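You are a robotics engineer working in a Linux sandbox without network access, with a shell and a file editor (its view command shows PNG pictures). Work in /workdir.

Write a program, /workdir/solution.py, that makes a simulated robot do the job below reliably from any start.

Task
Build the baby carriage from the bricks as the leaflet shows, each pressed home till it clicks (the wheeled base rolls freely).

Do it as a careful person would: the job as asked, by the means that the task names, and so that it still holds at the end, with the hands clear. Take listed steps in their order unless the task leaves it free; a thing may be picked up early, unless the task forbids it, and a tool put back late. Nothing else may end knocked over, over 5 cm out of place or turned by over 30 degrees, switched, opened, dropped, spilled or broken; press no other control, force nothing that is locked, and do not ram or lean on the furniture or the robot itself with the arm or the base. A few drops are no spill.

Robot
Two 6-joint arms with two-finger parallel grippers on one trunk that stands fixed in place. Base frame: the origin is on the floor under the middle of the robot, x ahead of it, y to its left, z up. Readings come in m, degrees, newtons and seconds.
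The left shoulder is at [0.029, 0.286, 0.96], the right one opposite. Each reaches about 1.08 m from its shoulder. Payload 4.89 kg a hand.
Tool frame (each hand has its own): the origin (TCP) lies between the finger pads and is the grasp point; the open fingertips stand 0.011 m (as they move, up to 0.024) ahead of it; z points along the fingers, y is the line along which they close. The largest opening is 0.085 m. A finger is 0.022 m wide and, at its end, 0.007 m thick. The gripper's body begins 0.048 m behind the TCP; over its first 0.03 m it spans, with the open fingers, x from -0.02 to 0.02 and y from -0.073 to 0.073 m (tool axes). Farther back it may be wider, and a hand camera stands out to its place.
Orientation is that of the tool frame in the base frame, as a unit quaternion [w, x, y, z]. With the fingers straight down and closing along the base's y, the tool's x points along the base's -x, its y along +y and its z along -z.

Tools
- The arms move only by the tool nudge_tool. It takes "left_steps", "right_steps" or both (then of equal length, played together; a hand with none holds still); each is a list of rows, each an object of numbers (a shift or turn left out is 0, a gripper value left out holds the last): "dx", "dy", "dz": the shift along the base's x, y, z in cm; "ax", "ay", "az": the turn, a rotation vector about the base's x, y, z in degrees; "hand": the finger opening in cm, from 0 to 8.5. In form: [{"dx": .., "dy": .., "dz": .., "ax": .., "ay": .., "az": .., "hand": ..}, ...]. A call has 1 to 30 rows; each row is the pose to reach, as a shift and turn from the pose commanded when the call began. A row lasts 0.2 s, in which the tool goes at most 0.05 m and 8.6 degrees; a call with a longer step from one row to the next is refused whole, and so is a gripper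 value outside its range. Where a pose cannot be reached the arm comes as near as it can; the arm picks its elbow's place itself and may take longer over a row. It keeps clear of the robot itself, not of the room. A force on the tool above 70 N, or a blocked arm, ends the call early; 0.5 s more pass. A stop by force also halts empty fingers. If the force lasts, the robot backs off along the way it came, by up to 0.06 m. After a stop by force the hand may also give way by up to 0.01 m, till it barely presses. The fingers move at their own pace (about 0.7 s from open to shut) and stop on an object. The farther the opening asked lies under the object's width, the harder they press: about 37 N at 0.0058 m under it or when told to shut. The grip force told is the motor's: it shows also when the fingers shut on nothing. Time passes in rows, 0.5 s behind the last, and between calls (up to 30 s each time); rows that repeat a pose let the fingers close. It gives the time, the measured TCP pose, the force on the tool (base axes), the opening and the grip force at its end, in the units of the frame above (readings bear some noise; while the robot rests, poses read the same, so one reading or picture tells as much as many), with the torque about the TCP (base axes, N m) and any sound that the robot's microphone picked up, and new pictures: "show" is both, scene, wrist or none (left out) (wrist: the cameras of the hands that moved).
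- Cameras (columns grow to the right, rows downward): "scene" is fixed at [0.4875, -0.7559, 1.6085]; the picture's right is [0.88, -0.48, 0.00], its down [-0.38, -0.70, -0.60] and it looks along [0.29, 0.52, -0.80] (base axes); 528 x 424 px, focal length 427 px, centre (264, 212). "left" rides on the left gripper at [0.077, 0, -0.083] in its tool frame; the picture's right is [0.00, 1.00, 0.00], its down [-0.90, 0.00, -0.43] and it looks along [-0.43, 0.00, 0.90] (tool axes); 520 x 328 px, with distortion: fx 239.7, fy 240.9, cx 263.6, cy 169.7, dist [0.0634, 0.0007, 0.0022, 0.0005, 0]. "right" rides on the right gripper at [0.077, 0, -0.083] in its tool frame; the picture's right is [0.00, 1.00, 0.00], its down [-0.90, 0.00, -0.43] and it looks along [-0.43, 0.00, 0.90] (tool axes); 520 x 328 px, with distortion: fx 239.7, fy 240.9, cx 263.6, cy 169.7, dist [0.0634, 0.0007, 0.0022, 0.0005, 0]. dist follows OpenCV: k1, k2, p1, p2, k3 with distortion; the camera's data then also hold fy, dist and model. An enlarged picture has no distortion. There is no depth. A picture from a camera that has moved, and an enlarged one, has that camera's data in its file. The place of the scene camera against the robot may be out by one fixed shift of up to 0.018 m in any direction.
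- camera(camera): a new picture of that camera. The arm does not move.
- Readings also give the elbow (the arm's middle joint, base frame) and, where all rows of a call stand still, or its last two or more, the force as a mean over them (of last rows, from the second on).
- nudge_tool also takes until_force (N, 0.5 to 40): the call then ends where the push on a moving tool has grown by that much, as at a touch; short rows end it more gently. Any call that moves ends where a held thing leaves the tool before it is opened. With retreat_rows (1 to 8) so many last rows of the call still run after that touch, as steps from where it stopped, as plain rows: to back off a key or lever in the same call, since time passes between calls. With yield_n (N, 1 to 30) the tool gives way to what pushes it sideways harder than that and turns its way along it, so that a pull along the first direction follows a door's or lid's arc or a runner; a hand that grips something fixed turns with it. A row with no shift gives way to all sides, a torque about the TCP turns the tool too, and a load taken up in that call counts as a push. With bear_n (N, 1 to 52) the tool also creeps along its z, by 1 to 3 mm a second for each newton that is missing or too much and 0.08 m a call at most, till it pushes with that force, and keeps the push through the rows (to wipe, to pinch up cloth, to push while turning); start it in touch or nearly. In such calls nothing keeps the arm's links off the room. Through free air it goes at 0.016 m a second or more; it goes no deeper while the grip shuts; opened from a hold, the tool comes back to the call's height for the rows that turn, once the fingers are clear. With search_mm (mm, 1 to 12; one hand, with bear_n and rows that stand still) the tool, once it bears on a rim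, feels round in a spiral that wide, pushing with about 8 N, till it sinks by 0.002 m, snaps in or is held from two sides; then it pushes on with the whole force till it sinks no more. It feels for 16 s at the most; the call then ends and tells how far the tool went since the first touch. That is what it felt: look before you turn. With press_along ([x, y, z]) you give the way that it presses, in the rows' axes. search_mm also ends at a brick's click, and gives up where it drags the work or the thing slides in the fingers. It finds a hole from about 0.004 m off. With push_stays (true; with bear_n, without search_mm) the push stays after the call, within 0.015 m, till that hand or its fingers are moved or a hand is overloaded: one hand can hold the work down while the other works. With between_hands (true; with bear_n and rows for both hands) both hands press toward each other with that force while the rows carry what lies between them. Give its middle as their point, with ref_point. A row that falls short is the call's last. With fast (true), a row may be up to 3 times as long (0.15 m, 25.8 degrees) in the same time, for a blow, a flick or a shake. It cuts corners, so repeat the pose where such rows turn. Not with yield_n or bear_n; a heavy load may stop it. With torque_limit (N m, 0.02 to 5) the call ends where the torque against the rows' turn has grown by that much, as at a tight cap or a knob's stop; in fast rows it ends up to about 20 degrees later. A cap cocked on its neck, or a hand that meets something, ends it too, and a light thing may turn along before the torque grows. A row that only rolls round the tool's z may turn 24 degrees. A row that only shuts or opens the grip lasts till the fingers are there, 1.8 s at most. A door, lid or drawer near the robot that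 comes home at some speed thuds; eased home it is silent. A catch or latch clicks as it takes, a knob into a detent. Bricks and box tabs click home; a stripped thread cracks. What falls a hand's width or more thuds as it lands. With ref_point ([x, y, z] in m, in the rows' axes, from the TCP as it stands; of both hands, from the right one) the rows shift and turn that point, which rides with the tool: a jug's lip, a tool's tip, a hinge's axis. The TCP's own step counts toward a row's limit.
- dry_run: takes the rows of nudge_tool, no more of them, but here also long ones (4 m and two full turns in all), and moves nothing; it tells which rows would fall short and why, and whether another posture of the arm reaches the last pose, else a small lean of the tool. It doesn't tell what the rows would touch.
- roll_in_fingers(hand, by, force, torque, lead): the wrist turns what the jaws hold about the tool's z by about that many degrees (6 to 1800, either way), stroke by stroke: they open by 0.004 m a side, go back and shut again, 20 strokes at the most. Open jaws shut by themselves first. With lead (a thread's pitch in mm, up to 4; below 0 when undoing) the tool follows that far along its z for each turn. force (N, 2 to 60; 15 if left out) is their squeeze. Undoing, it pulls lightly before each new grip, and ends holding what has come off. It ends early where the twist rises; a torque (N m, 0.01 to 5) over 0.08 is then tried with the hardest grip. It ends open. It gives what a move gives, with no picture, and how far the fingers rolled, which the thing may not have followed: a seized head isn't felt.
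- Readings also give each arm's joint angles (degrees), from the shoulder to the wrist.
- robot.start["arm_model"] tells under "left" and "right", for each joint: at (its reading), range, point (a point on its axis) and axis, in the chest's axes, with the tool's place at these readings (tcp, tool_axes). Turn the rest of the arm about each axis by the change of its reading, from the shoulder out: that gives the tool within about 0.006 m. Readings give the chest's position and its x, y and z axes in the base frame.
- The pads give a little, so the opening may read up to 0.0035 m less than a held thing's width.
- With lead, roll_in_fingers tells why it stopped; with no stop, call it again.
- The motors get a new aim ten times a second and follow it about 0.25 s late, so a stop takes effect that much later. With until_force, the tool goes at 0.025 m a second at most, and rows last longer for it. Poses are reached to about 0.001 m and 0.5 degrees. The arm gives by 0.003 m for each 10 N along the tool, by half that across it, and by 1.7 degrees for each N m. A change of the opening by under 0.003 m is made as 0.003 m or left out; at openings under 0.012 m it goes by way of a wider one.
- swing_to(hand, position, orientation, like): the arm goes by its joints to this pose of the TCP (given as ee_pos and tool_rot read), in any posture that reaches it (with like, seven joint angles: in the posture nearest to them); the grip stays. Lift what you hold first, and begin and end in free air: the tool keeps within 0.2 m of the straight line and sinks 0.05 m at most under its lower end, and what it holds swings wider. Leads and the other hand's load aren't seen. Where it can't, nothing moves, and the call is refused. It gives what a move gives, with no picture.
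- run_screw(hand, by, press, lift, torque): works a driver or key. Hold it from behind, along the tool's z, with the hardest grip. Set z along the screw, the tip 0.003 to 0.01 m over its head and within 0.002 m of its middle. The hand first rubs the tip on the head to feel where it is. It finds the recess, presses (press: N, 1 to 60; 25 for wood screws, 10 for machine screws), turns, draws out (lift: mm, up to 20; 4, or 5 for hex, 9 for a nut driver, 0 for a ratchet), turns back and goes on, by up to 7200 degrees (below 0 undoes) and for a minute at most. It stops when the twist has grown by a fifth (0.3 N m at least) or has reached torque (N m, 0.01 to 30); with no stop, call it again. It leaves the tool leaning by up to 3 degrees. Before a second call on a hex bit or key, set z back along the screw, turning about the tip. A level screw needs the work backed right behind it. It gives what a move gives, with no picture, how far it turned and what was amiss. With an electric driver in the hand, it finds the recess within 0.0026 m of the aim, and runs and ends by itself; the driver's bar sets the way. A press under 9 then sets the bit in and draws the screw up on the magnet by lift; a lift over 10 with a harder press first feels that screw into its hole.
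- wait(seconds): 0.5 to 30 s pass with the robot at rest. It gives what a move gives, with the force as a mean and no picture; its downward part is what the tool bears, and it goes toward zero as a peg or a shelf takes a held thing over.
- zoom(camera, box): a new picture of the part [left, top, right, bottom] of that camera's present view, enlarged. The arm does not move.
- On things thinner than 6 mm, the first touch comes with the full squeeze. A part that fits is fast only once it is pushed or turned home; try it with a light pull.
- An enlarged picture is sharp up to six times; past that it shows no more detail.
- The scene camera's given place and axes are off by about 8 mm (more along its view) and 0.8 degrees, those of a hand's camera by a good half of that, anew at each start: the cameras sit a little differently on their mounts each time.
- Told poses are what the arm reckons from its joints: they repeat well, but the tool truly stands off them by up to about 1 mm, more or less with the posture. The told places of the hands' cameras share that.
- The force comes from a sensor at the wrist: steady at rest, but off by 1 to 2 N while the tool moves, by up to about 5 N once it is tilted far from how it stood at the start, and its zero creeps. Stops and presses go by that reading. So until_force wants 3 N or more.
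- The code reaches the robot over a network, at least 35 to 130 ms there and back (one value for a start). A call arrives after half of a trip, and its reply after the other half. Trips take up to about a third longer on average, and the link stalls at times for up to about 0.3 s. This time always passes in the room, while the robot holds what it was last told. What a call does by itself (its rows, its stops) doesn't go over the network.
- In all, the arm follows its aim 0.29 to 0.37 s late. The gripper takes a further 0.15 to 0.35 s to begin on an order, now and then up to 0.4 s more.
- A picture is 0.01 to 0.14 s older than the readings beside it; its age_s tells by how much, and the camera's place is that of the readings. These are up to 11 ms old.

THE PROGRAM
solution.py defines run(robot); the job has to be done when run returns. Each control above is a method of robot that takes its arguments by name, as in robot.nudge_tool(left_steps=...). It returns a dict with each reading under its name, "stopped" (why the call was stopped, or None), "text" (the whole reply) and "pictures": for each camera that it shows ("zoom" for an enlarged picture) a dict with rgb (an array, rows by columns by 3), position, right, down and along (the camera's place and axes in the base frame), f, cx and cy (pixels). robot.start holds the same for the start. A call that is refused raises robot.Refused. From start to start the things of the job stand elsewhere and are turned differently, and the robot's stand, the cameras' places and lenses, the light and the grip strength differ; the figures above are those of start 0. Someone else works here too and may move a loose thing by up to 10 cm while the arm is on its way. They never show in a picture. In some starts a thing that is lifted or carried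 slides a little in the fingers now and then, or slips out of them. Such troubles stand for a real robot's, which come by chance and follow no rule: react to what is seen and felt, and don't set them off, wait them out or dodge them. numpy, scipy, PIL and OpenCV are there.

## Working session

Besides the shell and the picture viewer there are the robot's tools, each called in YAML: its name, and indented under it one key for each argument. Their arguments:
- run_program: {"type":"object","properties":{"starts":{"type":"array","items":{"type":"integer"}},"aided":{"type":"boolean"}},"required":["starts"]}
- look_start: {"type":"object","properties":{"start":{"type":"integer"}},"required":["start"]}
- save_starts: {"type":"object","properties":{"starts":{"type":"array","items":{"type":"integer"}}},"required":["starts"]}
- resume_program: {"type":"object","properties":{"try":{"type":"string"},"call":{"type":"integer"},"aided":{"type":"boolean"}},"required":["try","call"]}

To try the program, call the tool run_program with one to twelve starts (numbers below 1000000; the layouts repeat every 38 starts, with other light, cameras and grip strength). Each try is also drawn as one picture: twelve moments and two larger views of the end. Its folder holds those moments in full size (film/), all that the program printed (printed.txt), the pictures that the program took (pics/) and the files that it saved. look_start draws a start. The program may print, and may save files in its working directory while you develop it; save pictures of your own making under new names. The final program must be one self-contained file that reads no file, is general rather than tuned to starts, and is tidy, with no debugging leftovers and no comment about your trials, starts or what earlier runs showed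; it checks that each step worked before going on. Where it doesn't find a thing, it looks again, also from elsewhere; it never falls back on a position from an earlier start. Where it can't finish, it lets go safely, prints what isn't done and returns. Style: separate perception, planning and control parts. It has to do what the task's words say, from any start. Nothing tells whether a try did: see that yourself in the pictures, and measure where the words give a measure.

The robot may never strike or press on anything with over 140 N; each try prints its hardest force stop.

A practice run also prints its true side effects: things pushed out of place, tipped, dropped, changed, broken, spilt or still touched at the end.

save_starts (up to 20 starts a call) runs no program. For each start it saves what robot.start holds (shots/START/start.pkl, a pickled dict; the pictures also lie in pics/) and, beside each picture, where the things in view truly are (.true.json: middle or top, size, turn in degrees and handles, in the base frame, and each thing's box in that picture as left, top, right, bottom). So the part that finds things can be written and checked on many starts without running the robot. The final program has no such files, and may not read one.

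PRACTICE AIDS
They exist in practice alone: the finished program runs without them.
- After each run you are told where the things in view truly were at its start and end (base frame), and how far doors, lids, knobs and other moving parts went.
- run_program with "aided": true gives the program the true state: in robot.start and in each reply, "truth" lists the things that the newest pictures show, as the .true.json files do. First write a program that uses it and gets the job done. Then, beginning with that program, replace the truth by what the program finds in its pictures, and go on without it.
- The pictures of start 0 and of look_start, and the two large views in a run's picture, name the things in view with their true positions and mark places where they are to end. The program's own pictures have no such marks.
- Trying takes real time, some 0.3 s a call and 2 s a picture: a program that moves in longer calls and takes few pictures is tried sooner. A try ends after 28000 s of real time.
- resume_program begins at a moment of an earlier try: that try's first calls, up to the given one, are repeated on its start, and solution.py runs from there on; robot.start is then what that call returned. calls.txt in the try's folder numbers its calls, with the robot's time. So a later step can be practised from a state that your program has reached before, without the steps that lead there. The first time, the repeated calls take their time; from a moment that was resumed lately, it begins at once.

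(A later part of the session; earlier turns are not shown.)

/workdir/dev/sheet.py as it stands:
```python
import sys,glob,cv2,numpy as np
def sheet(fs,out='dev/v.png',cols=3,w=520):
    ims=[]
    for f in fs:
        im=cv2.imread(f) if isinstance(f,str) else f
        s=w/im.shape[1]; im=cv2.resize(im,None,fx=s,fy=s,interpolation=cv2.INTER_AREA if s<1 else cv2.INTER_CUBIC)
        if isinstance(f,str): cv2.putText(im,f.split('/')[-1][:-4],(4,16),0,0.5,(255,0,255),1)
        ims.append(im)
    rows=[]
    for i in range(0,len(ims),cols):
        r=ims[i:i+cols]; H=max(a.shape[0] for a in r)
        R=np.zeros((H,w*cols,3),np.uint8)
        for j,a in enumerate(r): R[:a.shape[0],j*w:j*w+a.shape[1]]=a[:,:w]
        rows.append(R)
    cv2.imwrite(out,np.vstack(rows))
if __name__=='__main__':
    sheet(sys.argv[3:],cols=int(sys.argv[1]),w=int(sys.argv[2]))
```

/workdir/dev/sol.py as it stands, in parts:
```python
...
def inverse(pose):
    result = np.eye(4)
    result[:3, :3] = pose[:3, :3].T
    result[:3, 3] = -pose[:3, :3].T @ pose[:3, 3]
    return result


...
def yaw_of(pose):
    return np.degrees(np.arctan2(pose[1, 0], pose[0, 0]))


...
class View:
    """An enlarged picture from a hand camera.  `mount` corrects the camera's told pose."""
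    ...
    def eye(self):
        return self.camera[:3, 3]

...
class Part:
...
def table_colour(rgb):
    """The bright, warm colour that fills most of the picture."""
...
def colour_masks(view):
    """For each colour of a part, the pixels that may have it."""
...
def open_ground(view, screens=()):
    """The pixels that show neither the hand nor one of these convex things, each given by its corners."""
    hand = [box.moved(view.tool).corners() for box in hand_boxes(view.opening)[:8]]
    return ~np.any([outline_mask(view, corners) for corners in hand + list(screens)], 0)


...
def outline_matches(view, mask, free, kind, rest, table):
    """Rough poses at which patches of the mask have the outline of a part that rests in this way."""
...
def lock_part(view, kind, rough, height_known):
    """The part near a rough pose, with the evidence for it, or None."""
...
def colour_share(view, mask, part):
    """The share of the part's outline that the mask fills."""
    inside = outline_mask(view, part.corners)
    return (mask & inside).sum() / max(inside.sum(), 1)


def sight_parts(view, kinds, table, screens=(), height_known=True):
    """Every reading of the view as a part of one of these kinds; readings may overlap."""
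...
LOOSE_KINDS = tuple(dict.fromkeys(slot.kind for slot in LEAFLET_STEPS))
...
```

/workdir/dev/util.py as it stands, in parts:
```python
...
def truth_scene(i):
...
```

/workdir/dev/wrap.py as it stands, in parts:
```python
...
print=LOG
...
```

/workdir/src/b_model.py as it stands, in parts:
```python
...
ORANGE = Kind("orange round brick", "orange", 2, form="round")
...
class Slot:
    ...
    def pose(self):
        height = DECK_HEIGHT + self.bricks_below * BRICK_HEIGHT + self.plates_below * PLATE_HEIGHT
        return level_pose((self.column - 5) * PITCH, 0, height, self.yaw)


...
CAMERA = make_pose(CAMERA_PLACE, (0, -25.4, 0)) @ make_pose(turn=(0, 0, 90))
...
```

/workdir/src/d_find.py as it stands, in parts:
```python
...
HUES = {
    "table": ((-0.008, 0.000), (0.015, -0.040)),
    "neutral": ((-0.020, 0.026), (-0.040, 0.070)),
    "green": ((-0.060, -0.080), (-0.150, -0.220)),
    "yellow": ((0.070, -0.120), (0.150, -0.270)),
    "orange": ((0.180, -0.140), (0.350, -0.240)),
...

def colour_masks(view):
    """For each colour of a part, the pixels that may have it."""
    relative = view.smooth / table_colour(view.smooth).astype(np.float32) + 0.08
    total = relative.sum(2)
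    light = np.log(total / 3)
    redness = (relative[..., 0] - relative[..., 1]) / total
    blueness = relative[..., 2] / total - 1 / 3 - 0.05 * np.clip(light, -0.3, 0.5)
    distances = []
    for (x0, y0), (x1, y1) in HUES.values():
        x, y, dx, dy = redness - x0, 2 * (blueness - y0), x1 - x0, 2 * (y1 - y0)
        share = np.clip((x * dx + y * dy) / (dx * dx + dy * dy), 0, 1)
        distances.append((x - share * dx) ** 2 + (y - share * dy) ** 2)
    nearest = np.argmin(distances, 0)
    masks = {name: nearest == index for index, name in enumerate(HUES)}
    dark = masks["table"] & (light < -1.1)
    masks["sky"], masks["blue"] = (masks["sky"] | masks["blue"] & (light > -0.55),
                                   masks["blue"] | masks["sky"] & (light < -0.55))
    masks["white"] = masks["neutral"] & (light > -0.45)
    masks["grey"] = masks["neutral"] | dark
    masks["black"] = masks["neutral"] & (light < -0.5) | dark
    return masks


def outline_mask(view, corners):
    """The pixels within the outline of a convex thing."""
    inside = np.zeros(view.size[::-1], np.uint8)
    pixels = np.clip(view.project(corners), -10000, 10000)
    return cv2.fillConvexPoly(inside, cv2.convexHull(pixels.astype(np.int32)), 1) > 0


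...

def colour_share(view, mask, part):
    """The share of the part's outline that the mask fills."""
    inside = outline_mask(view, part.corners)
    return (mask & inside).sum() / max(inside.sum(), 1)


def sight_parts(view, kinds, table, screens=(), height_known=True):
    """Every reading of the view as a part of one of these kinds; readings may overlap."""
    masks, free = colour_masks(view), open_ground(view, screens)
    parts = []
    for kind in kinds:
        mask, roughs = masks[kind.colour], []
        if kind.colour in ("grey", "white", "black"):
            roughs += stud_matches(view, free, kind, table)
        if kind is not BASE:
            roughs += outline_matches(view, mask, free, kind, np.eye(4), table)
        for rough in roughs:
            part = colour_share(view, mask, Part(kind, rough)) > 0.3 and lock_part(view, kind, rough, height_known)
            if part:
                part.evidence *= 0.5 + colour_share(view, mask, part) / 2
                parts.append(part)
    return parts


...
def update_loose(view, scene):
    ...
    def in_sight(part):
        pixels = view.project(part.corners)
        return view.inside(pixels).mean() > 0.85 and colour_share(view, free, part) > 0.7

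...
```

```bash
cd /workdir; cat src/e_reach.py src/f_plan.py src/g_arm.py
```

```text
# =============================================================================
# Planning: what the arms reach
# =============================================================================

SIDES = {"left": 1, "right": -1}
SHOULDER = np.array([0.06, 0.42, 0.96])
ARM_LENGTH = 0.817
ARM_OFFSET = 0.134
WRIST_LINK = 0.1
WRIST_TO_TOOL = 0.242
WRIST_TURN = 160.0
FINGERS_DOWN = make_pose(turn=(0, 180, 0))


def tool_pose(position, yaw=0.0, tilt=0.0, roll=0.0):
    """The fingers point down, tilted toward the heading `yaw`; the camera rides behind them."""
    pose = make_pose(position)
    pose[:3, :3] = Rotation.from_euler("ZYX", (yaw, -tilt, roll), degrees=True).as_matrix()
    return pose @ FINGERS_DOWN


def tool_angles(tool):
    """The yaw, tilt and roll of a tool pose."""
    return Rotation.from_matrix((tool @ FINGERS_DOWN)[:3, :3]).as_euler("ZYX", degrees=True) * (1, -1, 1)


def backed_off(tool, distance):
    return shifted(tool, -distance * tool[:3, 2])


def arm_plane(side, point):
    """For a wrist at this point: the heading of the arm's plane and the wrist's (out, up) in it."""
    way = point - SHOULDER * (1, SIDES[side], 1)
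    out = np.sqrt(max(way[0] ** 2 + way[1] ** 2 - ARM_OFFSET ** 2, 1e-6))
    yaw = np.degrees(np.arctan2(way[1], way[0]) + SIDES[side] * np.arctan2(ARM_OFFSET, out))
    return yaw, np.array([out, way[2]])


def wrist_joint(side, tool):
    """The heading of the arm's plane, and the (out, up) in it of the joint at the forearm's end."""
    yaw, wrist = arm_plane(side, backed_off(tool, WRIST_TO_TOOL)[:3, 3])
    link = np.array([-tool[2, 2], tool[:3, 2] @ heading(yaw)])
    return yaw, wrist - WRIST_LINK * link / np.linalg.norm(link)


def spare_reach(side, tool):
    """How much farther the arm could stretch than this pose needs."""
    return ARM_LENGTH - float(np.linalg.norm(wrist_joint(side, tool)[1]))


def wrist_turn(side, tool):
    return wrap(np.degrees(np.arctan2(-tool[0, 1], tool[1, 1])) - wrist_joint(side, tool)[0])


def reaches(side, tool, margin=15 * MM):
    return spare_reach(side, tool) > margin and abs(wrist_turn(side, tool)) < WRIST_TURN


def arm_boxes(side, tool, opening):
    """The hand, and one box for the wrist and forearm, in the base frame."""
    yaw, joint = wrist_joint(side, tool)
    across = -SIDES[side] * ARM_OFFSET
    forearm = Box.between(np.array([joint[0] - 0.35, -0.4 * across, joint[1] - 0.06]),
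                          np.array([joint[0] + 0.06, 1.4 * across, joint[1] + 0.06]))
    shoulder = level_pose(*SHOULDER * (1, SIDES[side], 1), yaw)
    return [box.moved(tool) for box in hand_boxes(opening)] + [forearm.moved(shoulder)]


def between(side, start, goal, stride, turn_stride=7.0):
    """Even steps from one tool pose to another, turning the way that the wrist allows."""
    angles = tool_angles(start)
    change = wrap(tool_angles(goal) - angles)
    change[0] += 360 * round((wrist_turn(side, goal) - wrist_turn(side, start) - change[0]) / 360)
    shift = goal[:3, 3] - start[:3, 3]
    count = int(np.ceil(max(np.linalg.norm(shift) / stride, np.linalg.norm(change) / turn_stride, 1e-6)))
    return [tool_pose(start[:3, 3] + share * shift, *(angles + share * change))
            for share in np.arange(1, count + 1) / count]


def viewing_pose(point, yaw, tilt, distance):
    """The tool pose from which the camera has the point in the middle of its picture."""
    tool = tool_pose((0, 0, 0), yaw, tilt)
    return shifted(tool, point - transform(tool, CAMERA_PLACE + distance * CLEAR_SIGHT))


# =============================================================================
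# Planning: grips, places and routes
# =============================================================================

CLUTTER_HEIGHT = BRICK_HEIGHT + STUD_HEIGHT
LOOK_DISTANCE = 75 * MM
PLACING_MARGIN = 25 * MM


class Scene:
    """What is known of the table and the things on it."""

    def __init__(self):
        self.table = 0.74
        self.leaflet = None
        self.base = None
        self.built = []
        self.loose = []
        self.ground = None

    def still_to_build(self):
        return [slot for slot in LEAFLET_STEPS if slot not in self.built]

    def leaflet_boxes(self):
        return [] if self.leaflet is None else [LEAFLET_BOX.moved(self.leaflet)]

    def carriage(self):
        return [] if self.base is None else carriage_boxes(self.base, self.built)

    def obstacles(self, without=None):
        """The boxes of everything but one part."""
        boxes = [box for part in self.loose if part is not without for box in part.boxes] + self.leaflet_boxes()
        return boxes if without and without.kind is BASE else boxes + self.carriage()

    def screens(self):
        """The corners of the things that may hide a loose part or be mistaken for one."""
        screens = [box.corners() for box in self.carriage()]
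        return screens if self.leaflet is None else screens + [transform(self.leaflet, LEAFLET_CORNERS)]

    def on_table(self, points):
        """Whether the points lie over the stretch of table that the parts were found on."""
        return bool((points[:, :2] @ self.ground[:, :2].T + self.ground[:, 2] < 0).all())


@dataclass(frozen=True)
class Grip:
    """A way to take a part: `hold` is the tool's pose in the part's frame."""
    side: str
    part: Part
    hold: np.ndarray
    width: float
    opening: float

    @property
    def tool(self):
        return self.part.pose @ self.hold


def hold_of(kind, turn=0, offset=0.0, tilt=0, roll=0):
    """The tool's pose on an upright part, and the width between the pads."""
    width = kind.width if turn % 180 == 0 else kind.length
    lean, side_lean = np.sin(np.radians((tilt, abs(roll))))
    tips = heading(turn) * (offset + 12 * MM * lean)
    tips[2] = kind.tip_height + 11 * MM * lean + (width / 2 + 8 * MM) * side_lean
    return backed_off(tool_pose(tips, turn, tilt, roll), fingertip(width)), width


@functools.cache
def placing_hold(slot):
    """The hold to press a part home: fingers beside the carriage, camera over its middle."""
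    if slot.yaw:
        return hold_of(slot.kind)[0]
    return hold_of(slot.kind, 0 if slot.column > 5 else 180, -slot.inward)[0]


def placing_poses(base, slot):
    turns = (0, 180) if slot.yaw else (0,)
    return [base @ slot.pose @ level_pose(0, 0, 0, turn) @ placing_hold(slot) for turn in turns]


def can_place(side, base, slot, margin):
    return any(reaches(side, backed_off(tool, 30 * MM), margin) for tool in placing_poses(base, slot))


def can_build(side, base, margin):
    outermost = (LEAFLET_STEPS[0], LEAFLET_STEPS[-4], *LEAFLET_STEPS[-3:])
    return all(can_place(side, base, slot, margin) for slot in outermost)


def near(boxes, point, distance):
    return [box for box in boxes
            if np.linalg.norm((box.pose[:3, 3] - point)[:2]) < distance + np.linalg.norm(box.half)]


def fitted_grip(side, part, hold, width, obstacles, room=1.5 * MM):
    """The grip with the widest opening that has room among the obstacles, or None."""
    tool = part.pose @ hold
    if not all(reaches(side, pose, 8 * MM) for pose in (tool, shifted(tool, (0, 0, 40 * MM)))):
        return None
    for play in (7 * MM, 4 * MM, 2 * MM):
        opening = min(width + 2 * play, FULL_OPENING)
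        boxes = arm_boxes(side, tool, opening)
        if (clearance(boxes[:4], near(obstacles, tool[:3, 3], 0.08)) > room + play / 3
                and clearance(boxes[4:], obstacles) > room + 5 * MM):
            return Grip(side, part, hold, width, opening)
    return None


def placing_grips(side, part, slot, obstacles, room=1.5 * MM):
    """The grips with which this arm could take the part and put it straight into the slot."""
    holds = [level_pose(0, 0, 0, turn) @ placing_hold(slot) for turn in range(0, 360, part.kind.symmetry)]
    grips = [fitted_grip(side, part, hold, part.kind.width, obstacles, room) for hold in holds]
    return [grip for grip in grips if grip]


def moving_grips(part, obstacles):
    """Grips that serve to carry the part elsewhere, the plainest first."""
    kind = part.kind
    turns = (0, 180) if kind.length > 70 * MM or kind.form == "slope" else (0, 90, 180, 270)
    slide = 30 * MM if kind is BASE else max(kind.length / 2 - 20 * MM, 0)
    offsets = sorted({0, -slide / 2, -slide, slide / 2}, key=abs)
    rolls = (0, -3, 3) if kind.height < BRICK_HEIGHT else (0, -6, 6)
    for roll, tilt, offset in itertools.product(rolls, (0, 12, 22, 32, 40), offsets):
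        grips = [fitted_grip(side, part, *hold_of(kind, turn, offset, tilt, roll), obstacles)
                 for side in SIDES for turn in turns if offset == 0 or turn % 180 == 0]
        yield from sorted(filter(None, grips), key=grip_cost)


def grip_cost(grip):
    """Low for a roomy, narrow grip well within the arm's reach and the wrist's turn."""
    return (grip.width / 0.1 - (grip.opening - grip.width) / 0.02 - min(spare_reach(grip.side, grip.tool), 0.1) / 0.1
            + abs(wrist_turn(grip.side, grip.tool)) / 300)


def plan_move(part, goals, scene):
    """A grip and the first of the goal poses to which it can bring the part, or None."""
    obstacles = scene.obstacles(without=part)
    for grip in itertools.islice(moving_grips(part, obstacles), 12):
        for goal in goals:
            if fitted_grip(grip.side, Part(part.kind, goal), grip.hold, grip.width, obstacles):
                return grip, goal
    return None


def slots_before(kind):
    """The slots that are filled before the last part of this kind is wanted."""
    return LEAFLET_STEPS[:max(index for index, slot in enumerate(LEAFLET_STEPS) if slot.kind is kind)]


def free_spots(part, scene, site, most=40):
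    """Poses on the table, nearest first, from which the part can go straight onto a carriage at the site."""
    slot = LEAFLET_STEPS[len(slots_before(part.kind))]
    sides = [side for side in SIDES if can_build(side, site, PLACING_MARGIN)] or list(SIDES)
    obstacles = scene.obstacles(without=part) + carriage_boxes(site, slots_before(part.kind))
    places = itertools.product(np.arange(0.6, 0.95, 0.02), span(0.7, 0.02))
    spots = []
    for x, y in sorted(places, key=lambda place: np.linalg.norm(place - part.centre[:2])):
        close = near(obstacles, np.array([x, y, 0]), 0.1)
        if not any(reaches(side, tool_pose((x, y, scene.table)), 40 * MM) for side in sides):
            continue
        for turn in (0, 30, -30, 60, -60, 90, -90, 135, -135, 180):
            spot = Part(part.kind, level_pose(x, y, scene.table, yaw_of(part.pose) + turn))
            if (scene.on_table(spot.corners) and clearance(spot.boxes, close) > 22 * MM
                    and any(placing_grips(side, spot, slot, obstacles, 8 * MM) for side in sides)):
                spots.append(spot.pose)
        if len(spots) >= most:
            break
    return spots


def in_the_way(site, scene):
    """The loose parts that lie too near a base at this site."""
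    boxes = carriage_boxes(site, ())
    return [part for part in scene.loose
            if flat_distance(part.pose, site) < 0.17 and clearance(part.boxes, boxes) < 14 * MM]


def site_cost(site, scene, takers):
    """About how many extra moves it takes to build at this site.  `takers` holds each part's arms."""
    sides = {side for side in SIDES if can_build(side, site, PLACING_MARGIN + 15 * MM)}
    if not sides:
        return np.inf
    blocking = in_the_way(site, scene) if site is not scene.base else []
    local = np.abs(transform(inverse(site), [part.centre for part in scene.loose]))
    overshadowed = (local[:, 0] < 0.11) & (local[:, 1] < 0.075)
    moves = sum(1.0 if part in blocking or not takers[part] & sides else 0.5 * shaded
                for part, shaded in zip(scene.loose, overshadowed))
    return moves + (2 - len(sides)) + (site is not scene.base) * (1 + 2 * flat_distance(site, scene.base))


def good_sites(scene):
    """Poses for the base to be built on, the best first; its present pose is among them if it will do."""
    takers = {part: {side for side in SIDES if reaches(side, tool_pose(part.centre))} for part in scene.loose}
    sites = [level_pose(x, y, scene.table, yaw) for x in np.arange(0.64, 0.86, 0.02) for y in span(0.24, 0.02)
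             for yaw in range(30, 151, 15)]
    sites = [site for site in sites if scene.on_table(transform(site, WHEELS))] + [scene.base]
    costs = [site_cost(site, scene, takers) for site in sites]
    for index in np.argsort(costs)[:np.isfinite(costs).sum()]:
        if sites[index] is scene.base or clearance(carriage_boxes(sites[index], ()), scene.leaflet_boxes()) > 0.06:
            yield sites[index]


def calibration_poses(side, mark):
    """Tool poses that show one part from many sides and distances."""
    yaw = arm_plane(side, mark.centre)[0]
    poses = [viewing_pose(mark.centre, yaw + turn, tilt, distance) for turn, tilt, distance in (
        (-110, 0, 0.18), (-60, 0, 0.30), (-20, 25, 0.18), (0, -12, 0.19), (20, 20, 0.32), (60, 0, 0.26), (110, 0, 0.18))]
    return [pose for pose in poses if reaches(side, pose)]


def touch_spot(side, scene):
    """A bare place on the table for this arm to feel, as a tool pose at the table's height."""
    obstacles = scene.obstacles()
    places = [np.array([x, SIDES[side] * y, scene.table]) for x in np.arange(0.66, 0.86, 0.02)
              for y in np.arange(-0.04, 0.4, 0.02)]
    tools = [tool_pose(place) for place in places if scene.on_table(place[None]) and reaches(side, tool_pose(place), 0.05)]
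    return max(tools, default=None, key=lambda tool: clearance(
        arm_boxes(side, backed_off(tool, fingertip(0)), 20 * MM)[:6], obstacles))


def route(side, start, goal, opening, load, scene):
    """Waypoints that take the tool up, across and down to the goal, clear of everything, or None.

    `load` is the list of boxes, in the tool frame, of what the hand holds.
    """
    obstacles = scene.obstacles()
    depth = max(-box.moved(shifted(pose, -pose[:3, 3])).corners()[:, 2].min()
                for pose in (start, goal) for box in hand_boxes(opening) + load)
    floor = scene.table + CLUTTER_HEIGHT + 12 * MM + depth

    def clear(first, second):
        return all(spare_reach(side, tool) > 4 * MM
                   and clearance(arm_boxes(side, tool, opening) + [box.moved(tool) for box in load],
                                 near(obstacles, tool[:3, 3], 0.45)) > 8 * MM
                   for tool in between(side, first, second, 20 * MM, 10.0))

    for rise, pull in sorted(itertools.product(np.arange(0, 0.25, 0.03), (0, 0.06, 0.12)), key=sum):
        ends = [shifted(pose, (0, 0, max(floor + rise - pose[2, 3], 0))) for pose in (start, goal)]
        inward = [shifted(pose, -pull * heading(arm_plane(side, pose[:3, 3])[0])) for pose in ends]
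        waypoints = [ends[0], *inward, ends[1]]
        if all(clear(first, second) for first, second in zip(waypoints, waypoints[1:])):
            return waypoints + [goal]
    return None


# =============================================================================
# Control: one arm
# =============================================================================

ROWS_PER_CALL = 22
STRIDE = 30 * MM


class Arm:
    """One arm with its hand and camera.  `aim` is the commanded pose, `pose` the measured one."""

    def __init__(self, robot, side):
        self.robot, self.side = robot, side
        self.lens = robot.start["pictures"][side]
        self.mount = np.eye(4)
        self._read(robot.start)
        self.aim = self.pose

    def _read(self, reply):
        w, x, y, z = reply[self.side + "_tool_rot"]
        self.pose = make_pose(reply[self.side + "_ee_pos"], Rotation.from_quat((x, y, z, w)).as_rotvec(degrees=True))
        self.opening = reply[self.side + "_gripper_width"]
        self.force = np.array(reply[self.side + "_contact_force"])
        self.stopped = reply["stopped"]
        self.clicked = "click" in str(reply.get("heard"))

    def _row(self, pose, opening):
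        values = np.r_[100 * (pose[:3, 3] - self.aim[:3, 3]), turn_of(pose @ inverse(self.aim))]
        row = dict(zip(("dx", "dy", "dz", "ax", "ay", "az"), values.tolist()))
        return row if opening is None else {**row, "hand": 100 * float(opening)}

    def play(self, poses, opening=None, **options):
        """Runs through these poses, one a row.  Tells whether it got to the end."""
        for first in range(0, len(poses), ROWS_PER_CALL):
            batch = poses[first:first + ROWS_PER_CALL]
            rows = [self._row(pose, opening) for pose in batch]
            self._read(self.robot.nudge_tool(**{self.side + "_steps": rows}, **options))
            astray = np.linalg.norm(self.pose[:3, 3] - batch[-1][:3, 3]) > 2 * MM
            self.aim = self.pose if self.stopped or astray else batch[-1]
            if self.stopped:
                return False
        return True

    def follow(self, waypoints, opening=None, stride=STRIDE, **options):
        """Goes straight from waypoint to waypoint, pausing at each so as not to cut the corner."""
        poses = [self.aim]
        for goal in waypoints:
            if not np.allclose(goal, poses[-1], atol=1e-5):
                poses += between(self.side, poses[-1], goal, stride) + [goal, goal]
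        return self.play(poses[1:-2] or poses, opening, **options)

    def settle(self, goal, tolerance=0.25 * MM):
        """Makes up for the little by which the joints stop short of their aim."""
        for _ in range(3):
            if np.linalg.norm((goal - self.pose)[:2, 3]) < tolerance:
                return
            self.play([goal @ inverse(self.pose) @ self.aim])

    def set_fingers(self, opening):
        self.play([self.aim], opening)
        self.play([self.aim], opening)

    def zoom(self, box):
        reply = self.robot.zoom(camera=self.side, box=[int(edge) for edge in box])
        return View(reply["pictures"]["zoom"], self.pose, self.opening, self.mount)

    def look(self, points, least_width=130):
        """An enlarged picture that takes in these points."""
        local = transform(inverse(self.pose @ CAMERA), points)
        pixels = (self.lens["cx"], self.lens["cy"]) + self.lens["f"] * local[:, :2] / np.maximum(local[:, 2:], 0.02)
        size = np.array(self.lens["rgb"].shape[1::-1])
        low, high = np.clip(pixels.min(0), 0, size), np.clip(pixels.max(0), 0, size)
        half = size / 2 * min(1.0, max(((high - low) / size).max(), least_width / size[0]))
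        middle = np.clip((low + high) / 2, half, size - half)
        return self.zoom(np.r_[middle - half, middle + half])
```

```bash
cd /workdir; cat src/h_job.py dev/wrap.py dev/e8.py dev/util.py dev/build.py; cat runs/014_start13/log.txt; ls runs/014_start13 runs/014_start13/pics
```

```text
# =============================================================================
# Control: the job
# =============================================================================

PARKED = (0.62, 0.5, 1.0)
SURVEY_ROWS = ((0.67, 0), (0.81, 0), (0.88, 15))
SURVEY_BOXES = ((0, 0, 325, 205), (195, 0, 520, 205))
WORK_BOX = (80, 36, 440, 263)
TOUCH_FORCE = 4.0
LOOSE_KINDS = tuple(dict.fromkeys(slot.kind for slot in LEAFLET_STEPS))


class Trouble(Exception):
    """A step did not work out; it may after a fresh look."""


class Builder:
    def __init__(self, robot):
        self.arms = {side: Arm(robot, side) for side in SIDES}
        self.scene = Scene()
        self.site = None
        self.working = None
        self.held = None  # the part in the working hand, posed in the tool frame

    # --- moving about ---------------------------------------------------------

    def use(self, side):
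        """The arm of this side, once the other is out of its way."""
        if self.working and self.working.side != side:
            self.park()
        self.working = self.arms[side]
        return self.working

    def park(self):
        self.travel(tool_pose(np.multiply(PARKED, (1, SIDES[self.working.side], 1))))
        self.working = None

    def travel(self, goal, opening=None):
        arm = self.working
        load = self.held.boxes if self.held else []
        waypoints = route(arm.side, arm.aim, goal, max(arm.opening, opening or 0), load, self.scene)
        if waypoints is None:
            raise Trouble("no clear way for the arm")
        if not arm.follow(waypoints, opening):
            raise Trouble(arm.stopped)

    def feel_down(self, depth):
        """Lowers the tool gently till it touches something; tells whether it did."""
        arm = self.working
        return not arm.follow([shifted(arm.aim, (0, 0, -depth))], stride=1 * MM, until_force=TOUCH_FORCE)

    # --- getting to know the scene --------------------------------------------

    def survey(self, shift=0.0):
        """Pictures of the whole table, by side."""
        views = {}
        for side in SIDES:
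            arm, views[side] = self.use(side), []
            for x, tilt in SURVEY_ROWS:
                self.travel(tool_pose((x - abs(shift) / 3, SIDES[side] * (0.33 + shift), 1.05), 0, tilt), FULL_OPENING)
                views[side] += [arm.zoom(box) for box in SURVEY_BOXES]
        return views

    def calibrate(self, side, views):
        """Finds how the hand's camera sits from one brick seen from many sides; returns the sightings."""
        arm, scene = self.use(side), self.scene
        marks = best_readings([part for view in views[:4] for part in sight_parts(
            view, (BLUE, YELLOW, GREEN_4, RED), scene.table, scene.screens(), height_known=False)])
        marks.sort(key=lambda part: -min(spare_reach(side, tool_pose(part.centre)), 0.12) - part.evidence / 4000)
        for mark in marks[:3]:
            sightings = []
            for pose in calibration_poses(side, mark):
                self.travel(pose)
                view = arm.look(mark.boxes[0].grown(25 * MM).corners())
                part = same_part(mark, sight_parts(view, [mark.kind], mark.pose[2, 3], height_known=False), 25 * MM)
                if part:
                    sightings.append((view, part.pose))
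            while len(sightings) >= 5:
                mount, pose, misfits = solve_mount(mark.kind, sightings)
                if misfits.max() < 2 * MM:
                    arm.mount, scene.table = mount, pose[2, 3]
                    return mark.kind, sightings
                del sightings[misfits.argmax()]
        raise Trouble("the camera could not be checked")

    def feel_table(self, side):
        arm = self.use(side)
        spot = touch_spot(side, self.scene)
        self.travel(backed_off(spot, fingertip(0) + 40 * MM), 20 * MM)
        arm.follow([backed_off(spot, fingertip(0) + 10 * MM)], until_force=TOUCH_FORCE)
        touched = self.feel_down(20 * MM)
        height = arm.pose[2, 3] - fingertip(arm.opening)
        arm.follow([shifted(arm.aim, (0, 0, 40 * MM))])
        return height if touched and abs(height - self.scene.table) < 8 * MM else None

    def map_scene(self, views):
        scene = self.scene
        for side in SIDES:
            for view in views[side]:
                view.mount = self.arms[side].mount
        views = [view for side in SIDES for view in views[side]]
        if not scene.built:
            scene.base = None
            bases = best_readings([part for view in views
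                                   for part in sight_parts(view, [BASE], scene.table, scene.screens())])
            if not bases:
                raise Trouble("the base is not to be seen")
            scene.base = bases[0].pose
        wanted = [slot.kind for slot in scene.still_to_build()]
        readings = best_readings([part for view in views for part in sight_loose(view, scene)])
        scene.loose = [part for kind in set(wanted)
                       for part in [part for part in readings if part.kind is kind][:wanted.count(kind)]]
        if scene.ground is None:
            corners = np.vstack([part.corners for part in scene.loose] + [transform(scene.base, WHEELS)])
            scene.ground = ConvexHull(corners[:, :2]).equations

    def get_ready(self):
        scene = self.scene
        views = self.survey()
        far_views = [view for side in SIDES for view in views[side][-2:]]
        scene.leaflet = find_leaflet(far_views, scene.table)
        sightings = {side: self.calibrate(side, views[side]) for side in reversed(SIDES)}
        self.map_scene(views)
        heights = []
        for side in SIDES:
            height = self.feel_table(side)
            if height is not None:
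                self.arms[side].mount = solve_mount(*sightings[side], height)[0]
                heights.append(height)
        scene.table = float(np.mean(heights)) if heights else scene.table
        scene.base[2, 3] = scene.table
        for part in scene.loose:
            part.pose[2, 3] = scene.table
        scene.leaflet = find_leaflet(far_views, scene.table)

    # --- handling parts -------------------------------------------------------

    def look_closely(self, grip):
        """Looks at the part from above the grip and returns the grip, corrected."""
        arm, scene, part = self.use(grip.side), self.scene, grip.part
        self.travel(backed_off(grip.tool, LOOK_DISTANCE + 35 * MM * (part.kind is BASE)), FULL_OPENING)
        view = arm.look(part.boxes[0].grown(np.array([35, 45, 0]) * MM).corners())
        if part.kind is BASE:
            seen = same_part(part, best_readings(sight_parts(view, [BASE], scene.table))[:1], 0.15)
            scene.base = seen.pose if seen else scene.base
        update_loose(view, scene)
        if part.kind is not BASE:
            seen = same_part(part, scene.loose, 12 * MM)
        if seen is None or seen is part:
            raise Trouble(f"the {part.kind.name} is not where it was")
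        grip = fitted_grip(grip.side, seen, grip.hold, grip.width, scene.obstacles(without=seen), room=0.5 * MM)
        if grip is None:
            raise Trouble(f"no room to take the {part.kind.name}")
        return grip

    def take(self, grip):
        arm, kind = self.working, grip.part.kind
        arm.follow([backed_off(grip.tool, 35 * MM)], grip.opening)
        arm.set_fingers(grip.opening)
        arrived = arm.follow([grip.tool], until_force=TOUCH_FORCE + 2)
        if arrived:
            arm.set_fingers(0)
        if not arrived or abs(arm.opening - grip.width) > 1.5 * MM:
            if arrived:
                arm.set_fingers(grip.opening)
            arm.follow([backed_off(arm.aim, 40 * MM)])
            raise Trouble(f"the fingers did not close on the {kind.name}")
        self.held = Part(kind, inverse(arm.pose) @ grip.part.pose)
        self.held.pose[1, 3] -= self.held.centre[1]
        if kind is BASE:
            self.scene.base = None
        else:
            self.scene.loose.remove(grip.part)
        if not arm.follow([shifted(arm.aim, (0, 0, 40 * MM))]):
            raise Trouble(arm.stopped)

    def check_held(self, view):
        pose = find_held(view, self.held.kind, view.tool @ self.held.pose)
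        if pose is None:
            raise Trouble(f"the {self.held.kind.name} is not in the fingers as it should be")
        self.held.pose = inverse(view.tool) @ pose

    def let_go(self):
        arm = self.working
        arm.set_fingers(min(arm.opening + 10 * MM, FULL_OPENING))
        self.held = None
        arm.follow([shifted(arm.aim, (0, 0, 35 * MM))])

    def put_down(self, goal):
        arm, kind = self.working, self.held.kind
        self.travel(shifted(goal @ inverse(self.held.pose), (0, 0, 35 * MM)))
        self.check_held(arm.zoom(WORK_BOX))
        arm.follow([shifted(goal @ inverse(self.held.pose), (0, 0, 4 * MM))], until_force=TOUCH_FORCE + 2)
        self.feel_down(12 * MM)
        self.let_go()
        if kind is BASE:
            self.scene.base = goal
        else:
            self.scene.loose.append(Part(kind, goal))

    def move(self, part, goals):
        plan = plan_move(part, goals, self.scene)
        if plan is None:
            raise Trouble(f"no way to move the {part.kind.name}")
        print(f"moving the {part.kind.name}")
        self.take(self.look_closely(plan[0]))
        self.put_down(plan[1])

    def prepare_site(self):
        scene = self.scene
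        self.site = site = next(good_sites(scene))
        if site is scene.base:
            return
        while in_the_way(site, scene):
            part = in_the_way(site, scene)[0]
            self.move(part, free_spots(part, scene, site))
        self.move(Part(BASE, scene.base), [site, site @ level_pose(0, 0, 0, 180)])
        if abs(wrap(yaw_of(scene.base) - yaw_of(site))) > 90:
            scene.base = scene.base @ level_pose(0, 0, 0, 180)

    # --- building -------------------------------------------------------------

    def fetch(self, slot):
        scene = self.scene
        while True:
            parts = [part for part in scene.loose if part.kind is slot.kind]
            sides = [side for side in SIDES if can_place(side, scene.base, slot, PLACING_MARGIN)]
            grips = [grip for part in parts for side in sides
                     for grip in placing_grips(side, part, slot, scene.obstacles(without=part))]
            if grips:
                return self.take(self.look_closely(min(grips, key=grip_cost)))
            self.move(parts[0], free_spots(parts[0], scene, scene.base))

    def sight_work(self, slot):
        """From one picture, the held part's pose and the pose that it has in its slot."""
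        arm, scene = self.working, self.scene
        view = arm.zoom(WORK_BOX)
        self.check_held(view)
        held = view.tool @ self.held.pose
        base = find_carriage(view, scene.built, scene.base, slot.kind.wireframe.moved(held).solids)
        if base is None:
            raise Trouble("the carriage is not where it was")
        scene.base = level_pose(*base[:2, 3], scene.table, yaw_of(base))
        return held, nearest_turn(slot.kind, base @ slot.pose, held)

    def line_up(self, slot):
        arm, scene = self.working, self.scene
        aside = sum(np.sign(slot.column - other.column) for other in scene.built if slot.abuts(other))
        tool = min(placing_poses(scene.base, slot), key=lambda tool: abs(wrist_turn(arm.side, tool)))
        self.travel(shifted(tool, (0, 0, 16 * MM + bool(aside) * BRICK_HEIGHT)))
        for gap, offset in ((3 * MM, aside * 2 * MM), (1 * MM, 0), (1 * MM, 0), (1 * MM, 0)):
            held, seat = self.sight_work(slot)
            goal = shifted(seat, (0, 0, STUD_HEIGHT + gap) + offset * scene.base[:3, 0])
            error = inverse(goal) @ held
            self.debug("line", slot, error)
            if np.linalg.norm(error[:2, 3]) < 0.35 * MM and abs(yaw_of(error)) < 0.6 and abs(error[2, 3]) < 1 * MM:
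                return
            tool = goal @ inverse(held) @ arm.pose
            above = shifted(tool, (0, 0, max(arm.aim[2, 3] - tool[2, 3], 0)))
            arm.follow([above, tool] if above[2, 3] > tool[2, 3] + 4 * MM else [tool], stride=8 * MM)
            arm.settle(tool)

    def debug(self, *args):
        pass

    def press(self, slot):
        arm = self.working
        start = arm.aim
        arm.follow([shifted(start, (0, 0, -15 * MM))], stride=2 * MM)
        clicked = arm.clicked
        arm.follow([shifted(start, (0, 0, arm.pose[2, 3] - start[2, 3]))])
        return clicked

    def add(self, slot):
        self.fetch(slot)
        self.line_up(slot)
        if not self.press(slot):
            raise Trouble("no click")
        self.let_go()
        self.scene.built.append(slot)

    def build(self):
        self.get_ready()
        self.prepare_site()
        for slot in LEAFLET_STEPS:
            self.add(slot)
        self.park()
import pickle, traceback, builtins, time
np.set_printoptions(precision=2,suppress=True,linewidth=220)
NOW=[0.0,0]; VIEWS=[]
def LOG(*a):
    with open('log.txt','a') as f: builtins.print('%6.1f #%d'%tuple(NOW),*a,file=f)
print=LOG
class Spy:
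    def __init__(s,robot): s.robot=robot; s.start=robot.start; s.Refused=robot.Refused; s.truth=robot.start.get('truth')
    def __getattr__(s,name):
        def call(**k):
            r=getattr(s.robot,name)(**k); NOW[0]=r.get('t',NOW[0]); NOW[1]+=1; s.last=r
            if r.get('truth'): s.truth=r['truth']
            if name=='nudge_tool':
                h='left' if 'left_steps' in k else 'right'
                odd=[l[:150] for l in r['text'].split('\n') if not l.startswith(('left_','right_','chest','t:','left joints','right joints'))]
                with open('moves.txt','a') as f: builtins.print('%6.1f #%d'%tuple(NOW),h,len(k[h+'_steps']),np.array(list(k[h+'_steps'][-1].values())),{a:b for a,b in k.items() if 'steps' not in a},r[h+'_ee_pos'],'F',r[h+'_contact_force'],'w',r[h+'_gripper_width'],r[h+'_finger_force'],odd,file=f)
            return r
        return call
def slim(v): return dict(rgb=v.rgb,f=v.focal,cx=v.centre[0]+.5,cy=v.centre[1]+.5,told=v.told,tool=v.tool,opening=v.opening,mount=v.mount)
def p6(T): return np.r_[T[:3,3]*1000,turn_of(T)]
def _debug(self,tag,slot,error): LOG('   ',tag,slot.kind.name,p6(error),'held',p6(self.held.pose@placing_hold(slot))[[0,1,2]],'lean %.1f'%(180-lean_of(self.held.pose)),'base',self.scene.base[:2,3]*1000,'%.1f'%yaw_of(self.scene.base))
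Builder.debug=_debug
def run(robot):
    b=Builder(Spy(robot))
    try: main(b)
    except Exception: LOG(traceback.format_exc())
    LOG('cpu %.0f'%time.process_time())
def main(b): b.build()
def _press(self,slot):
    arm=self.working; start=arm.aim; p0=arm.pose; clicked=False
    for d in (2,4,6,8,10,12,14,16,18):
        arm.play([shifted(start,(0,0,-d*MM))])
        LOG('      d',d,(arm.pose-p0)[:3,3]*1000,'F',arm.force,'CLICK' if arm.clicked else '','%.1f'%(arm.opening*1000))
        clicked|=arm.clicked
        if clicked and arm.force[2]>10: break
    arm.follow([shifted(start,(0,0,arm.pose[2,3]-start[2,3]))])
    LOG('      relaxed',(arm.pose-p0)[:3,3]*1000,'F',arm.force)
    return clicked
Builder.press=_press
import pickle,sys,cv2,numpy as np,time
sys.path.insert(0,'/workdir/dev')
from sol import *
from sheet import sheet
np.set_printoptions(precision=3,suppress=True,linewidth=200)
def tool_of(pos,q):
    T=np.eye(4); T[:3,:3]=Rotation.from_quat([q[1],q[2],q[3],q[0]]).as_matrix(); T[:3,3]=pos; return T
def mkview(e,mount=None): return View(e['pic'],tool_of(e['pos'],e['rot']),e['width'],np.eye(4) if mount is None else mount)
def draw(v,items,z=2,crop=False):
    im=cv2.resize(v.rgb[...,::-1],None,fx=z,fy=z,interpolation=cv2.INTER_CUBIC); allp=[]
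    for it in items:
        fr,pose=it[:2]; col=it[2] if len(it)>2 else (255,0,255)
        P=(v.project(transform(pose,fr.points))+0.5)*z-0.5; allp.append(P)
        for p in P: cv2.circle(im,(int(p[0]*16),int(p[1]*16)),14,col,-1,cv2.LINE_AA,4)
    if crop:
        P=np.vstack(allp); c=(P.min(0)+P.max(0))/2; h=max((P.max(0)-P.min(0)))/2+15
        im=cv2.getRectSubPix(im,(int(2*h),int(2*h)),(float(c[0]),float(c[1])))
    return im
NAMES={'grey wheeled base':BASE,'red two-by-two brick':RED,'orange round brick':ORANGE,'white two-by-six building plate':WHITE,'blue two-by-four brick':BLUE,'light blue two-by-two brick':SKY,'yellow two-by-four brick':YELLOW,'pink two-by-two building plate':PINK,'light green two-by-four brick':GREEN_4,'light green two-by-three brick':GREEN_3,'light green two-by-two sloped brick':SLOPE_2,'light green two-by-three sloped brick':SLOPE_3,'black two-by-four brick':BLACK}
def unslim(d,mount=None):
    T=d['told']
    return View(dict(rgb=d['rgb'],f=d['f'],cx=d['cx'],cy=d['cy'],right=T[:3,0],down=T[:3,1],along=T[:3,2],position=T[:3,3]),d['tool'],d['opening'],np.eye(4) if mount is None else mount)
import json
def truth_scene(i):
    th={}
    for c in ('scene','left','right'):
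        for t in json.load(open(f'/workdir/shots/{i}/pics/000_{c}.true.json'))['things']: th[(t['name'],tuple(t['centre']))]=t
    sc=Scene()
    for t in th.values():
        k=NAMES[t['name']]; p=level_pose(*t['centre'][:2],0.74,t['yaw'])
        if k is BASE: sc.base=p
        else: sc.loose.append(Part(k,p))
    return sc
import glob,sys
src=''.join(open(f).read() for f in sorted(glob.glob('/workdir/src/*.py')))
src=src.rstrip('\n')+'\n'
open('/workdir/dev/sol.py','w').write(src)
if len(sys.argv)>1:
    extra=''.join('\n\n'+open(f).read() for f in sys.argv[1:] if f!='final')
    open('/workdir/solution.py','w').write(src+extra)
  97.1 #57 moving the wheeled base
 132.5 #76 Traceback (most recent call last):
  File "solution.py", line 1654, in run
    try: main(b)
         ~~~~^^^
  File "solution.py", line 1657, in main
    def main(b): b.build()
                 ~~~~~~~^^
  File "solution.py", line 1626, in build
    self.add(slot)
    ~~~~~~~~^^^^^^
  File "solution.py", line 1615, in add
    self.fetch(slot)
    ~~~~~~~~~~^^^^^^
  File "solution.py", line 1571, in fetch
    return self.take(self.look_closely(min(grips, key=grip_cost)))
                     ~~~~~~~~~~~~~~~~~^^^^^^^^^^^^^^^^^^^^^^^^^^^
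  File "solution.py", line 1490, in look_closely
    raise Trouble(f"the {part.kind.name} is not where it was")
<run_path>.Trouble: the orange round brick is not where it was

 132.5 #76 cpu 25
runs/014_start13:
calls.txt
film
film.png
log.txt
moves.txt
pics
printed.txt
solution.py

runs/014_start13/pics:
000_left.json
000_left.png
000_right.json
000_right.png
000_scene.json
000_scene.png
002_zoom.json
002_zoom.png
003_zoom.json
003_zoom.png
005_zoom.json
005_zoom.png
006_zoom.json
006_zoom.png
008_zoom.json
008_zoom.png
009_zoom.json
009_zoom.png
014_zoom.json
014_zoom.png
015_zoom.json
015_zoom.png
017_zoom.json
017_zoom.png
018_zoom.json
018_zoom.png
020_zoom.json
020_zoom.png
021_zoom.json
021_zoom.png
024_zoom.json
024_zoom.png
026_zoom.json
026_zoom.png
028_zoom.json
028_zoom.png
031_zoom.json
031_zoom.png
033_zoom.json
033_zoom.png
035_zoom.json
035_zoom.png
038_zoom.json
038_zoom.png
042_zoom.json
042_zoom.png
044_zoom.json
044_zoom.png
046_zoom.json
046_zoom.png
049_zoom.json
049_zoom.png
051_zoom.json
051_zoom.png
053_zoom.json
053_zoom.png
056_zoom.json
056_zoom.png
073_zoom.json
073_zoom.png
084_zoom.json
084_zoom.png
093_zoom.json
093_zoom.png
```

View /workdir/runs/014_start13/pics/093_zoom.png

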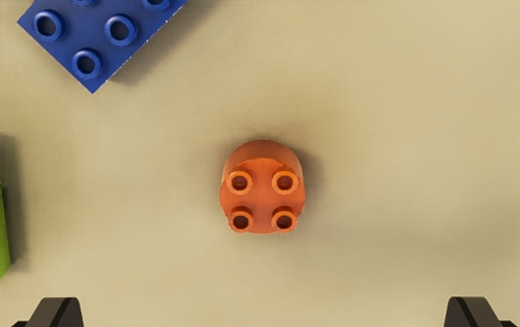

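```bash
cd /workdir; tail -8 runs/014_start13/calls.txt; cat runs/014_start13/pics/093_zoom.json; cat runs/014_start13/printed.txt | tail; python3 - <<'E'
import sys; sys.path.insert(0,'dev')
from util import *
sc=truth_scene(13)
for p in sc.loose: print(p.kind.name,p.pose[:2,3],yaw_of(p.pose))
E
```

```text
69 120.8 s zoom
70 122.9 s nudge_tool
71 125.1 s nudge_tool
72 126.4 s nudge_tool
73 127.3 s nudge_tool
74 128.4 s nudge_tool
75 132.5 s nudge_tool
76 132.6 s zoom
{"position": [0.6008, 0.4674, 0.928], "right": [-0.091, 0.9958, -0.004], "down": [0.899, 0.0839, 0.4299], "along": [0.4284, 0.0356, -0.9029], "f": 532.4, "cx": 262.4, "cy": 186.2, "age_s": 0.027}red 2x2 brick [ 0.865 -0.13 ] 121.0
red 2x2 brick [ 0.694 -0.391] -164.0
orange round brick [0.683 0.474] -85.0
white 2x6 plate [ 0.708 -0.134] -11.0
blue 2x4 brick [0.615 0.424] -43.0
blue 2x4 brick [ 0.741 -0.248] -42.0
light blue 2x2 brick [0.845 0.509] 101.0
yellow 2x4 brick [0.744 0.19 ] -34.00000000000001
light blue 2x2 brick [ 0.622 -0.242] 72.0
pink 2x2 plate [0.866 0.265] -151.0
red 2x2 brick [0.747 0.264] 84.0
green 2x4 brick [0.704 0.353] 179.0
red 2x2 brick [ 0.842 -0.225] 148.0
green 2x3 brick [0.885 0.344] -45.0
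green 2x2 slope [ 0.633 -0.411] -98.0
```

```bash
cd /workdir; python3 dev/build.py; cat > dev/t20.py <<'E'
import sys; sys.path.insert(0,'/workdir/dev')
from util import *
j=json.load(open('runs/014_start13/pics/093_zoom.json')); j['rgb']=cv2.imread('runs/014_start13/pics/093_zoom.png')[...,::-1]
v=View(j,np.eye(4),0.085,np.eye(4)); v.tool=v.told@inverse(CAMERA)
m=colour_masks(v)
print(table_colour(v.smooth), {k:int(x.sum()) for k,x in m.items()})
free=open_ground(v)
for r in outline_matches(v,m['orange'],free,ORANGE,np.eye(4),0.74):
    print(r[:3,3],colour_share(v,m['orange'],Part(ORANGE,r)))
    for hk in (True,False):
        p=lock_part(v,ORANGE,r,hk); print(p and (p.pose[:3,3],yaw_of(p.pose),p.evidence))
for p in sight_parts(v,LOOSE_KINDS,0.74): print(p.kind.name,p.pose[:3,3],p.evidence)
E
python3 dev/t20.py
```

```text
[203.649 187.135 143.395] {'table': 150175, 'neutral': 3607, 'green': 662, 'yellow': 0, 'orange': 2671, 'red': 4154, 'pink': 0, 'sky': 2912, 'blue': 8661, 'white': 1510, 'grey': 4249, 'black': 2303}
```

```bash
cd /workdir; python3 - <<'E'
import re
p='src/d_find.py'; s=open(p).read()
old=s[s.index('def colour_masks(view):'):s.index('def outline_mask(')]
new='''def colour_maps(view):
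    """For each colour of a part, how well each pixel has it, from 0 to 1."""
    relative = view.smooth / table_colour(view.smooth).astype(np.float32) + 0.08
    total = relative.sum(2)
    light = np.log(total / 3)
    redness = (relative[..., 0] - relative[..., 1]) / total
    blueness = relative[..., 2] / total - 1 / 3 - 0.05 * np.clip(light, -0.3, 0.5)
    distances = []
    for (x0, y0), (x1, y1) in HUES.values():
        x, y, dx, dy = redness - x0, 2 * (blueness - y0), x1 - x0, 2 * (y1 - y0)
        share = np.clip((x * dx + y * dy) / (dx * dx + dy * dy), 0, 1)
        distances.append(np.hypot(x - share * dx, y - share * dy))
    slack = np.maximum(0.3 * (np.hypot(redness, 2 * blueness) - 0.12), 1e-4)
    maps = dict(zip(HUES, np.clip(1 - (distances - np.min(distances, 0)) / slack, 0, 1)))
    dark = maps["table"] * (light < -1.1)
    maps["sky"], maps["blue"] = (np.maximum(maps["sky"], maps["blue"] * (light > -0.55)),
                                 np.maximum(maps["blue"], maps["sky"] * (light < -0.55)))
    maps["white"] = maps["neutral"] * (light > -0.45)
    maps["grey"] = np.maximum(maps["neutral"], dark)
    maps["black"] = np.maximum(maps["neutral"] * (light < -0.5), dark)
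    return maps


'''
s=s.replace(old,new)
s=s.replace('''def colour_share(view, mask, part):
    """The share of the part's outline that the mask fills."""
    inside = outline_mask(view, part.corners)
    return (mask & inside).sum() / max(inside.sum(), 1)''','''def mean_over(view, values, part):
    """The mean of a per-pixel map within the part's outline."""
    inside = outline_mask(view, part.corners)
    return values[inside].sum() / max(inside.sum(), 1)''')
s=s.replace('colour_share(view, free, part)','mean_over(view, free, part)')
s=s.replace('''    masks, free = colour_masks(view), open_ground(view, screens)''','''    colours, free = colour_maps(view), open_ground(view, screens)''')
s=s.replace("mask, roughs = masks[kind.colour], []","mask, roughs = colours[kind.colour] > 0, []")
s=s.replace("colour_share(view, mask, Part(kind, rough))","mean_over(view, mask, Part(kind, rough))")
s=s.replace("part.evidence *= 0.5 + colour_share(view, mask, part) / 2","part.evidence *= 0.5 + mean_over(view, colours[kind.colour], part) / 2")
open(p,'w').write(s)
E
python3 dev/build.py; sed -i 's/colour_masks(v)/{k:x>0 for k,x in colour_maps(v).items()}/; s/colour_share/mean_over/' dev/t20.py; python3 dev/t20.py; cat dev/t7.py; python3 - <<'E'
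import pickle
d=pickle.load(open('/workdir/runs/013_start0/data.pkl','rb'))
print(type(d), d.keys() if isinstance(d,dict) else len(d))
for k,v in d.items(): print(k,type(v),len(v) if hasattr(v,'__len__') else v, (list(v.keys()) if isinstance(v,dict) else ''))
E
```

```text
[203.649 187.135 143.395] {'table': 150179, 'neutral': 3751, 'green': 662, 'yellow': 84, 'orange': 5208, 'red': 6467, 'pink': 0, 'sky': 4900, 'blue': 8737, 'white': 1620, 'grey': 4393, 'black': 2333}
[0.687 0.473 0.74 ] 0.7006913379422529
(array([0.686, 0.474, 0.74 ]), np.float64(95.43009512921985), 104.26202282905578)
(array([0.689, 0.475, 0.733]), np.float64(95.58881877980008), 117.20601377487182)
orange round brick [0.686 0.474 0.74 ] 82.48098258343876
red 2x2 brick [0.685 0.474 0.74 ] 53.213174552649186
from util import *
out={}; ims=[]; scenes={}
for s in map(int,sys.argv[1:]):
    D=pickle.load(open(f'runs/013_start{s}/data.pkl','rb'))
    b=[t for t in D['truth'] if 'base' in t['name']][0]
    M={}
    for h in SIDES:
        S=[]; ag=[]
        for hh,tag,d in D['data']:
            if hh==h and tag=='calib':
                v=unslim(d); P=best_readings(sight_parts(v,[BASE],0.74))
                if not P: continue
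                p=P[0].pose
                if abs(wrap(yaw_of(p)-b['yaw']))>90: p=p@level_pose(0,0,0,180)
                fr=visible_part(v,BASE.wireframe,p); p=refine(v,fr,p,FREE); S.append((v,p)); ag.append(agreement(v,fr,p))
        M[h],B,mis=solve_mount(S)
        print(s,h,np.round(ag,2),'M',M[h][:3,3]*1000,turn_of(M[h]),'B',(B[:3,3]-[*b['centre'][:2],0.74])*1000,'mis',(mis*1000).round(1))
    out[s]=M
    t0=time.time()
    V=[unslim(d,M[h]) for h,tag,d in D['data'] if tag=='survey']
    L=find_leaflet([V[i] for i in (4,5,10,11)],0.74); print('leaflet',L[:3,3],yaw_of(L),'%.1fs'%(time.time()-t0))
    ims+=[draw(V[i],[(leaflet_wireframe(),L)],1) for i in (4,11)]
    screens=[transform(L,LEAFLET_CORNERS),Part(BASE,B).corners]
    P=[p for v in V for p in sight_parts(v,list(NAMES.values())[1:],0.74,screens)]
    R=best_readings(P)
    print(s,len(P),len(R),'%.1fs'%(time.time()-t0),'z',np.median([p.pose[2,3] for p in R]).round(4),np.std([p.pose[2,3] for p in R]).round(4))
    used=set()
    for p in R:
        T=[t for t in D['truth'] if np.linalg.norm(np.array(t['centre'][:2])-p.centre[:2])<0.025]
        ok=T and NAMES[T[0]['name']] is p.kind
        if T: used.add(id(T[0]))
        if not ok or abs(wrap(yaw_of(p.pose)-T[0]['yaw'],p.kind.symmetry))>3: print('  ',p.kind.name,p.pose[:3,3],'%.0f'%yaw_of(p.pose),'ev %.0f'%p.evidence,T and (T[0]['name'],T[0]['yaw']))
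    print('   missed',[(t['name'],t['centre']) for t in D['truth'] if id(t) not in used and t is not b])
    scenes[s]=dict(M=M,L=L,B=B,parts=[(p.kind.name,p.pose) for p in R])
pickle.dump(scenes,open(f'dev/scenes{sys.argv[1]}.pkl','wb'))
sheet(ims,f'dev/v{sys.argv[1]}.png',cols=4,w=440)
<class 'dict'> dict_keys(['data', 'truth'])
data <class 'list'> 23 
truth <class 'list'> 16 
```

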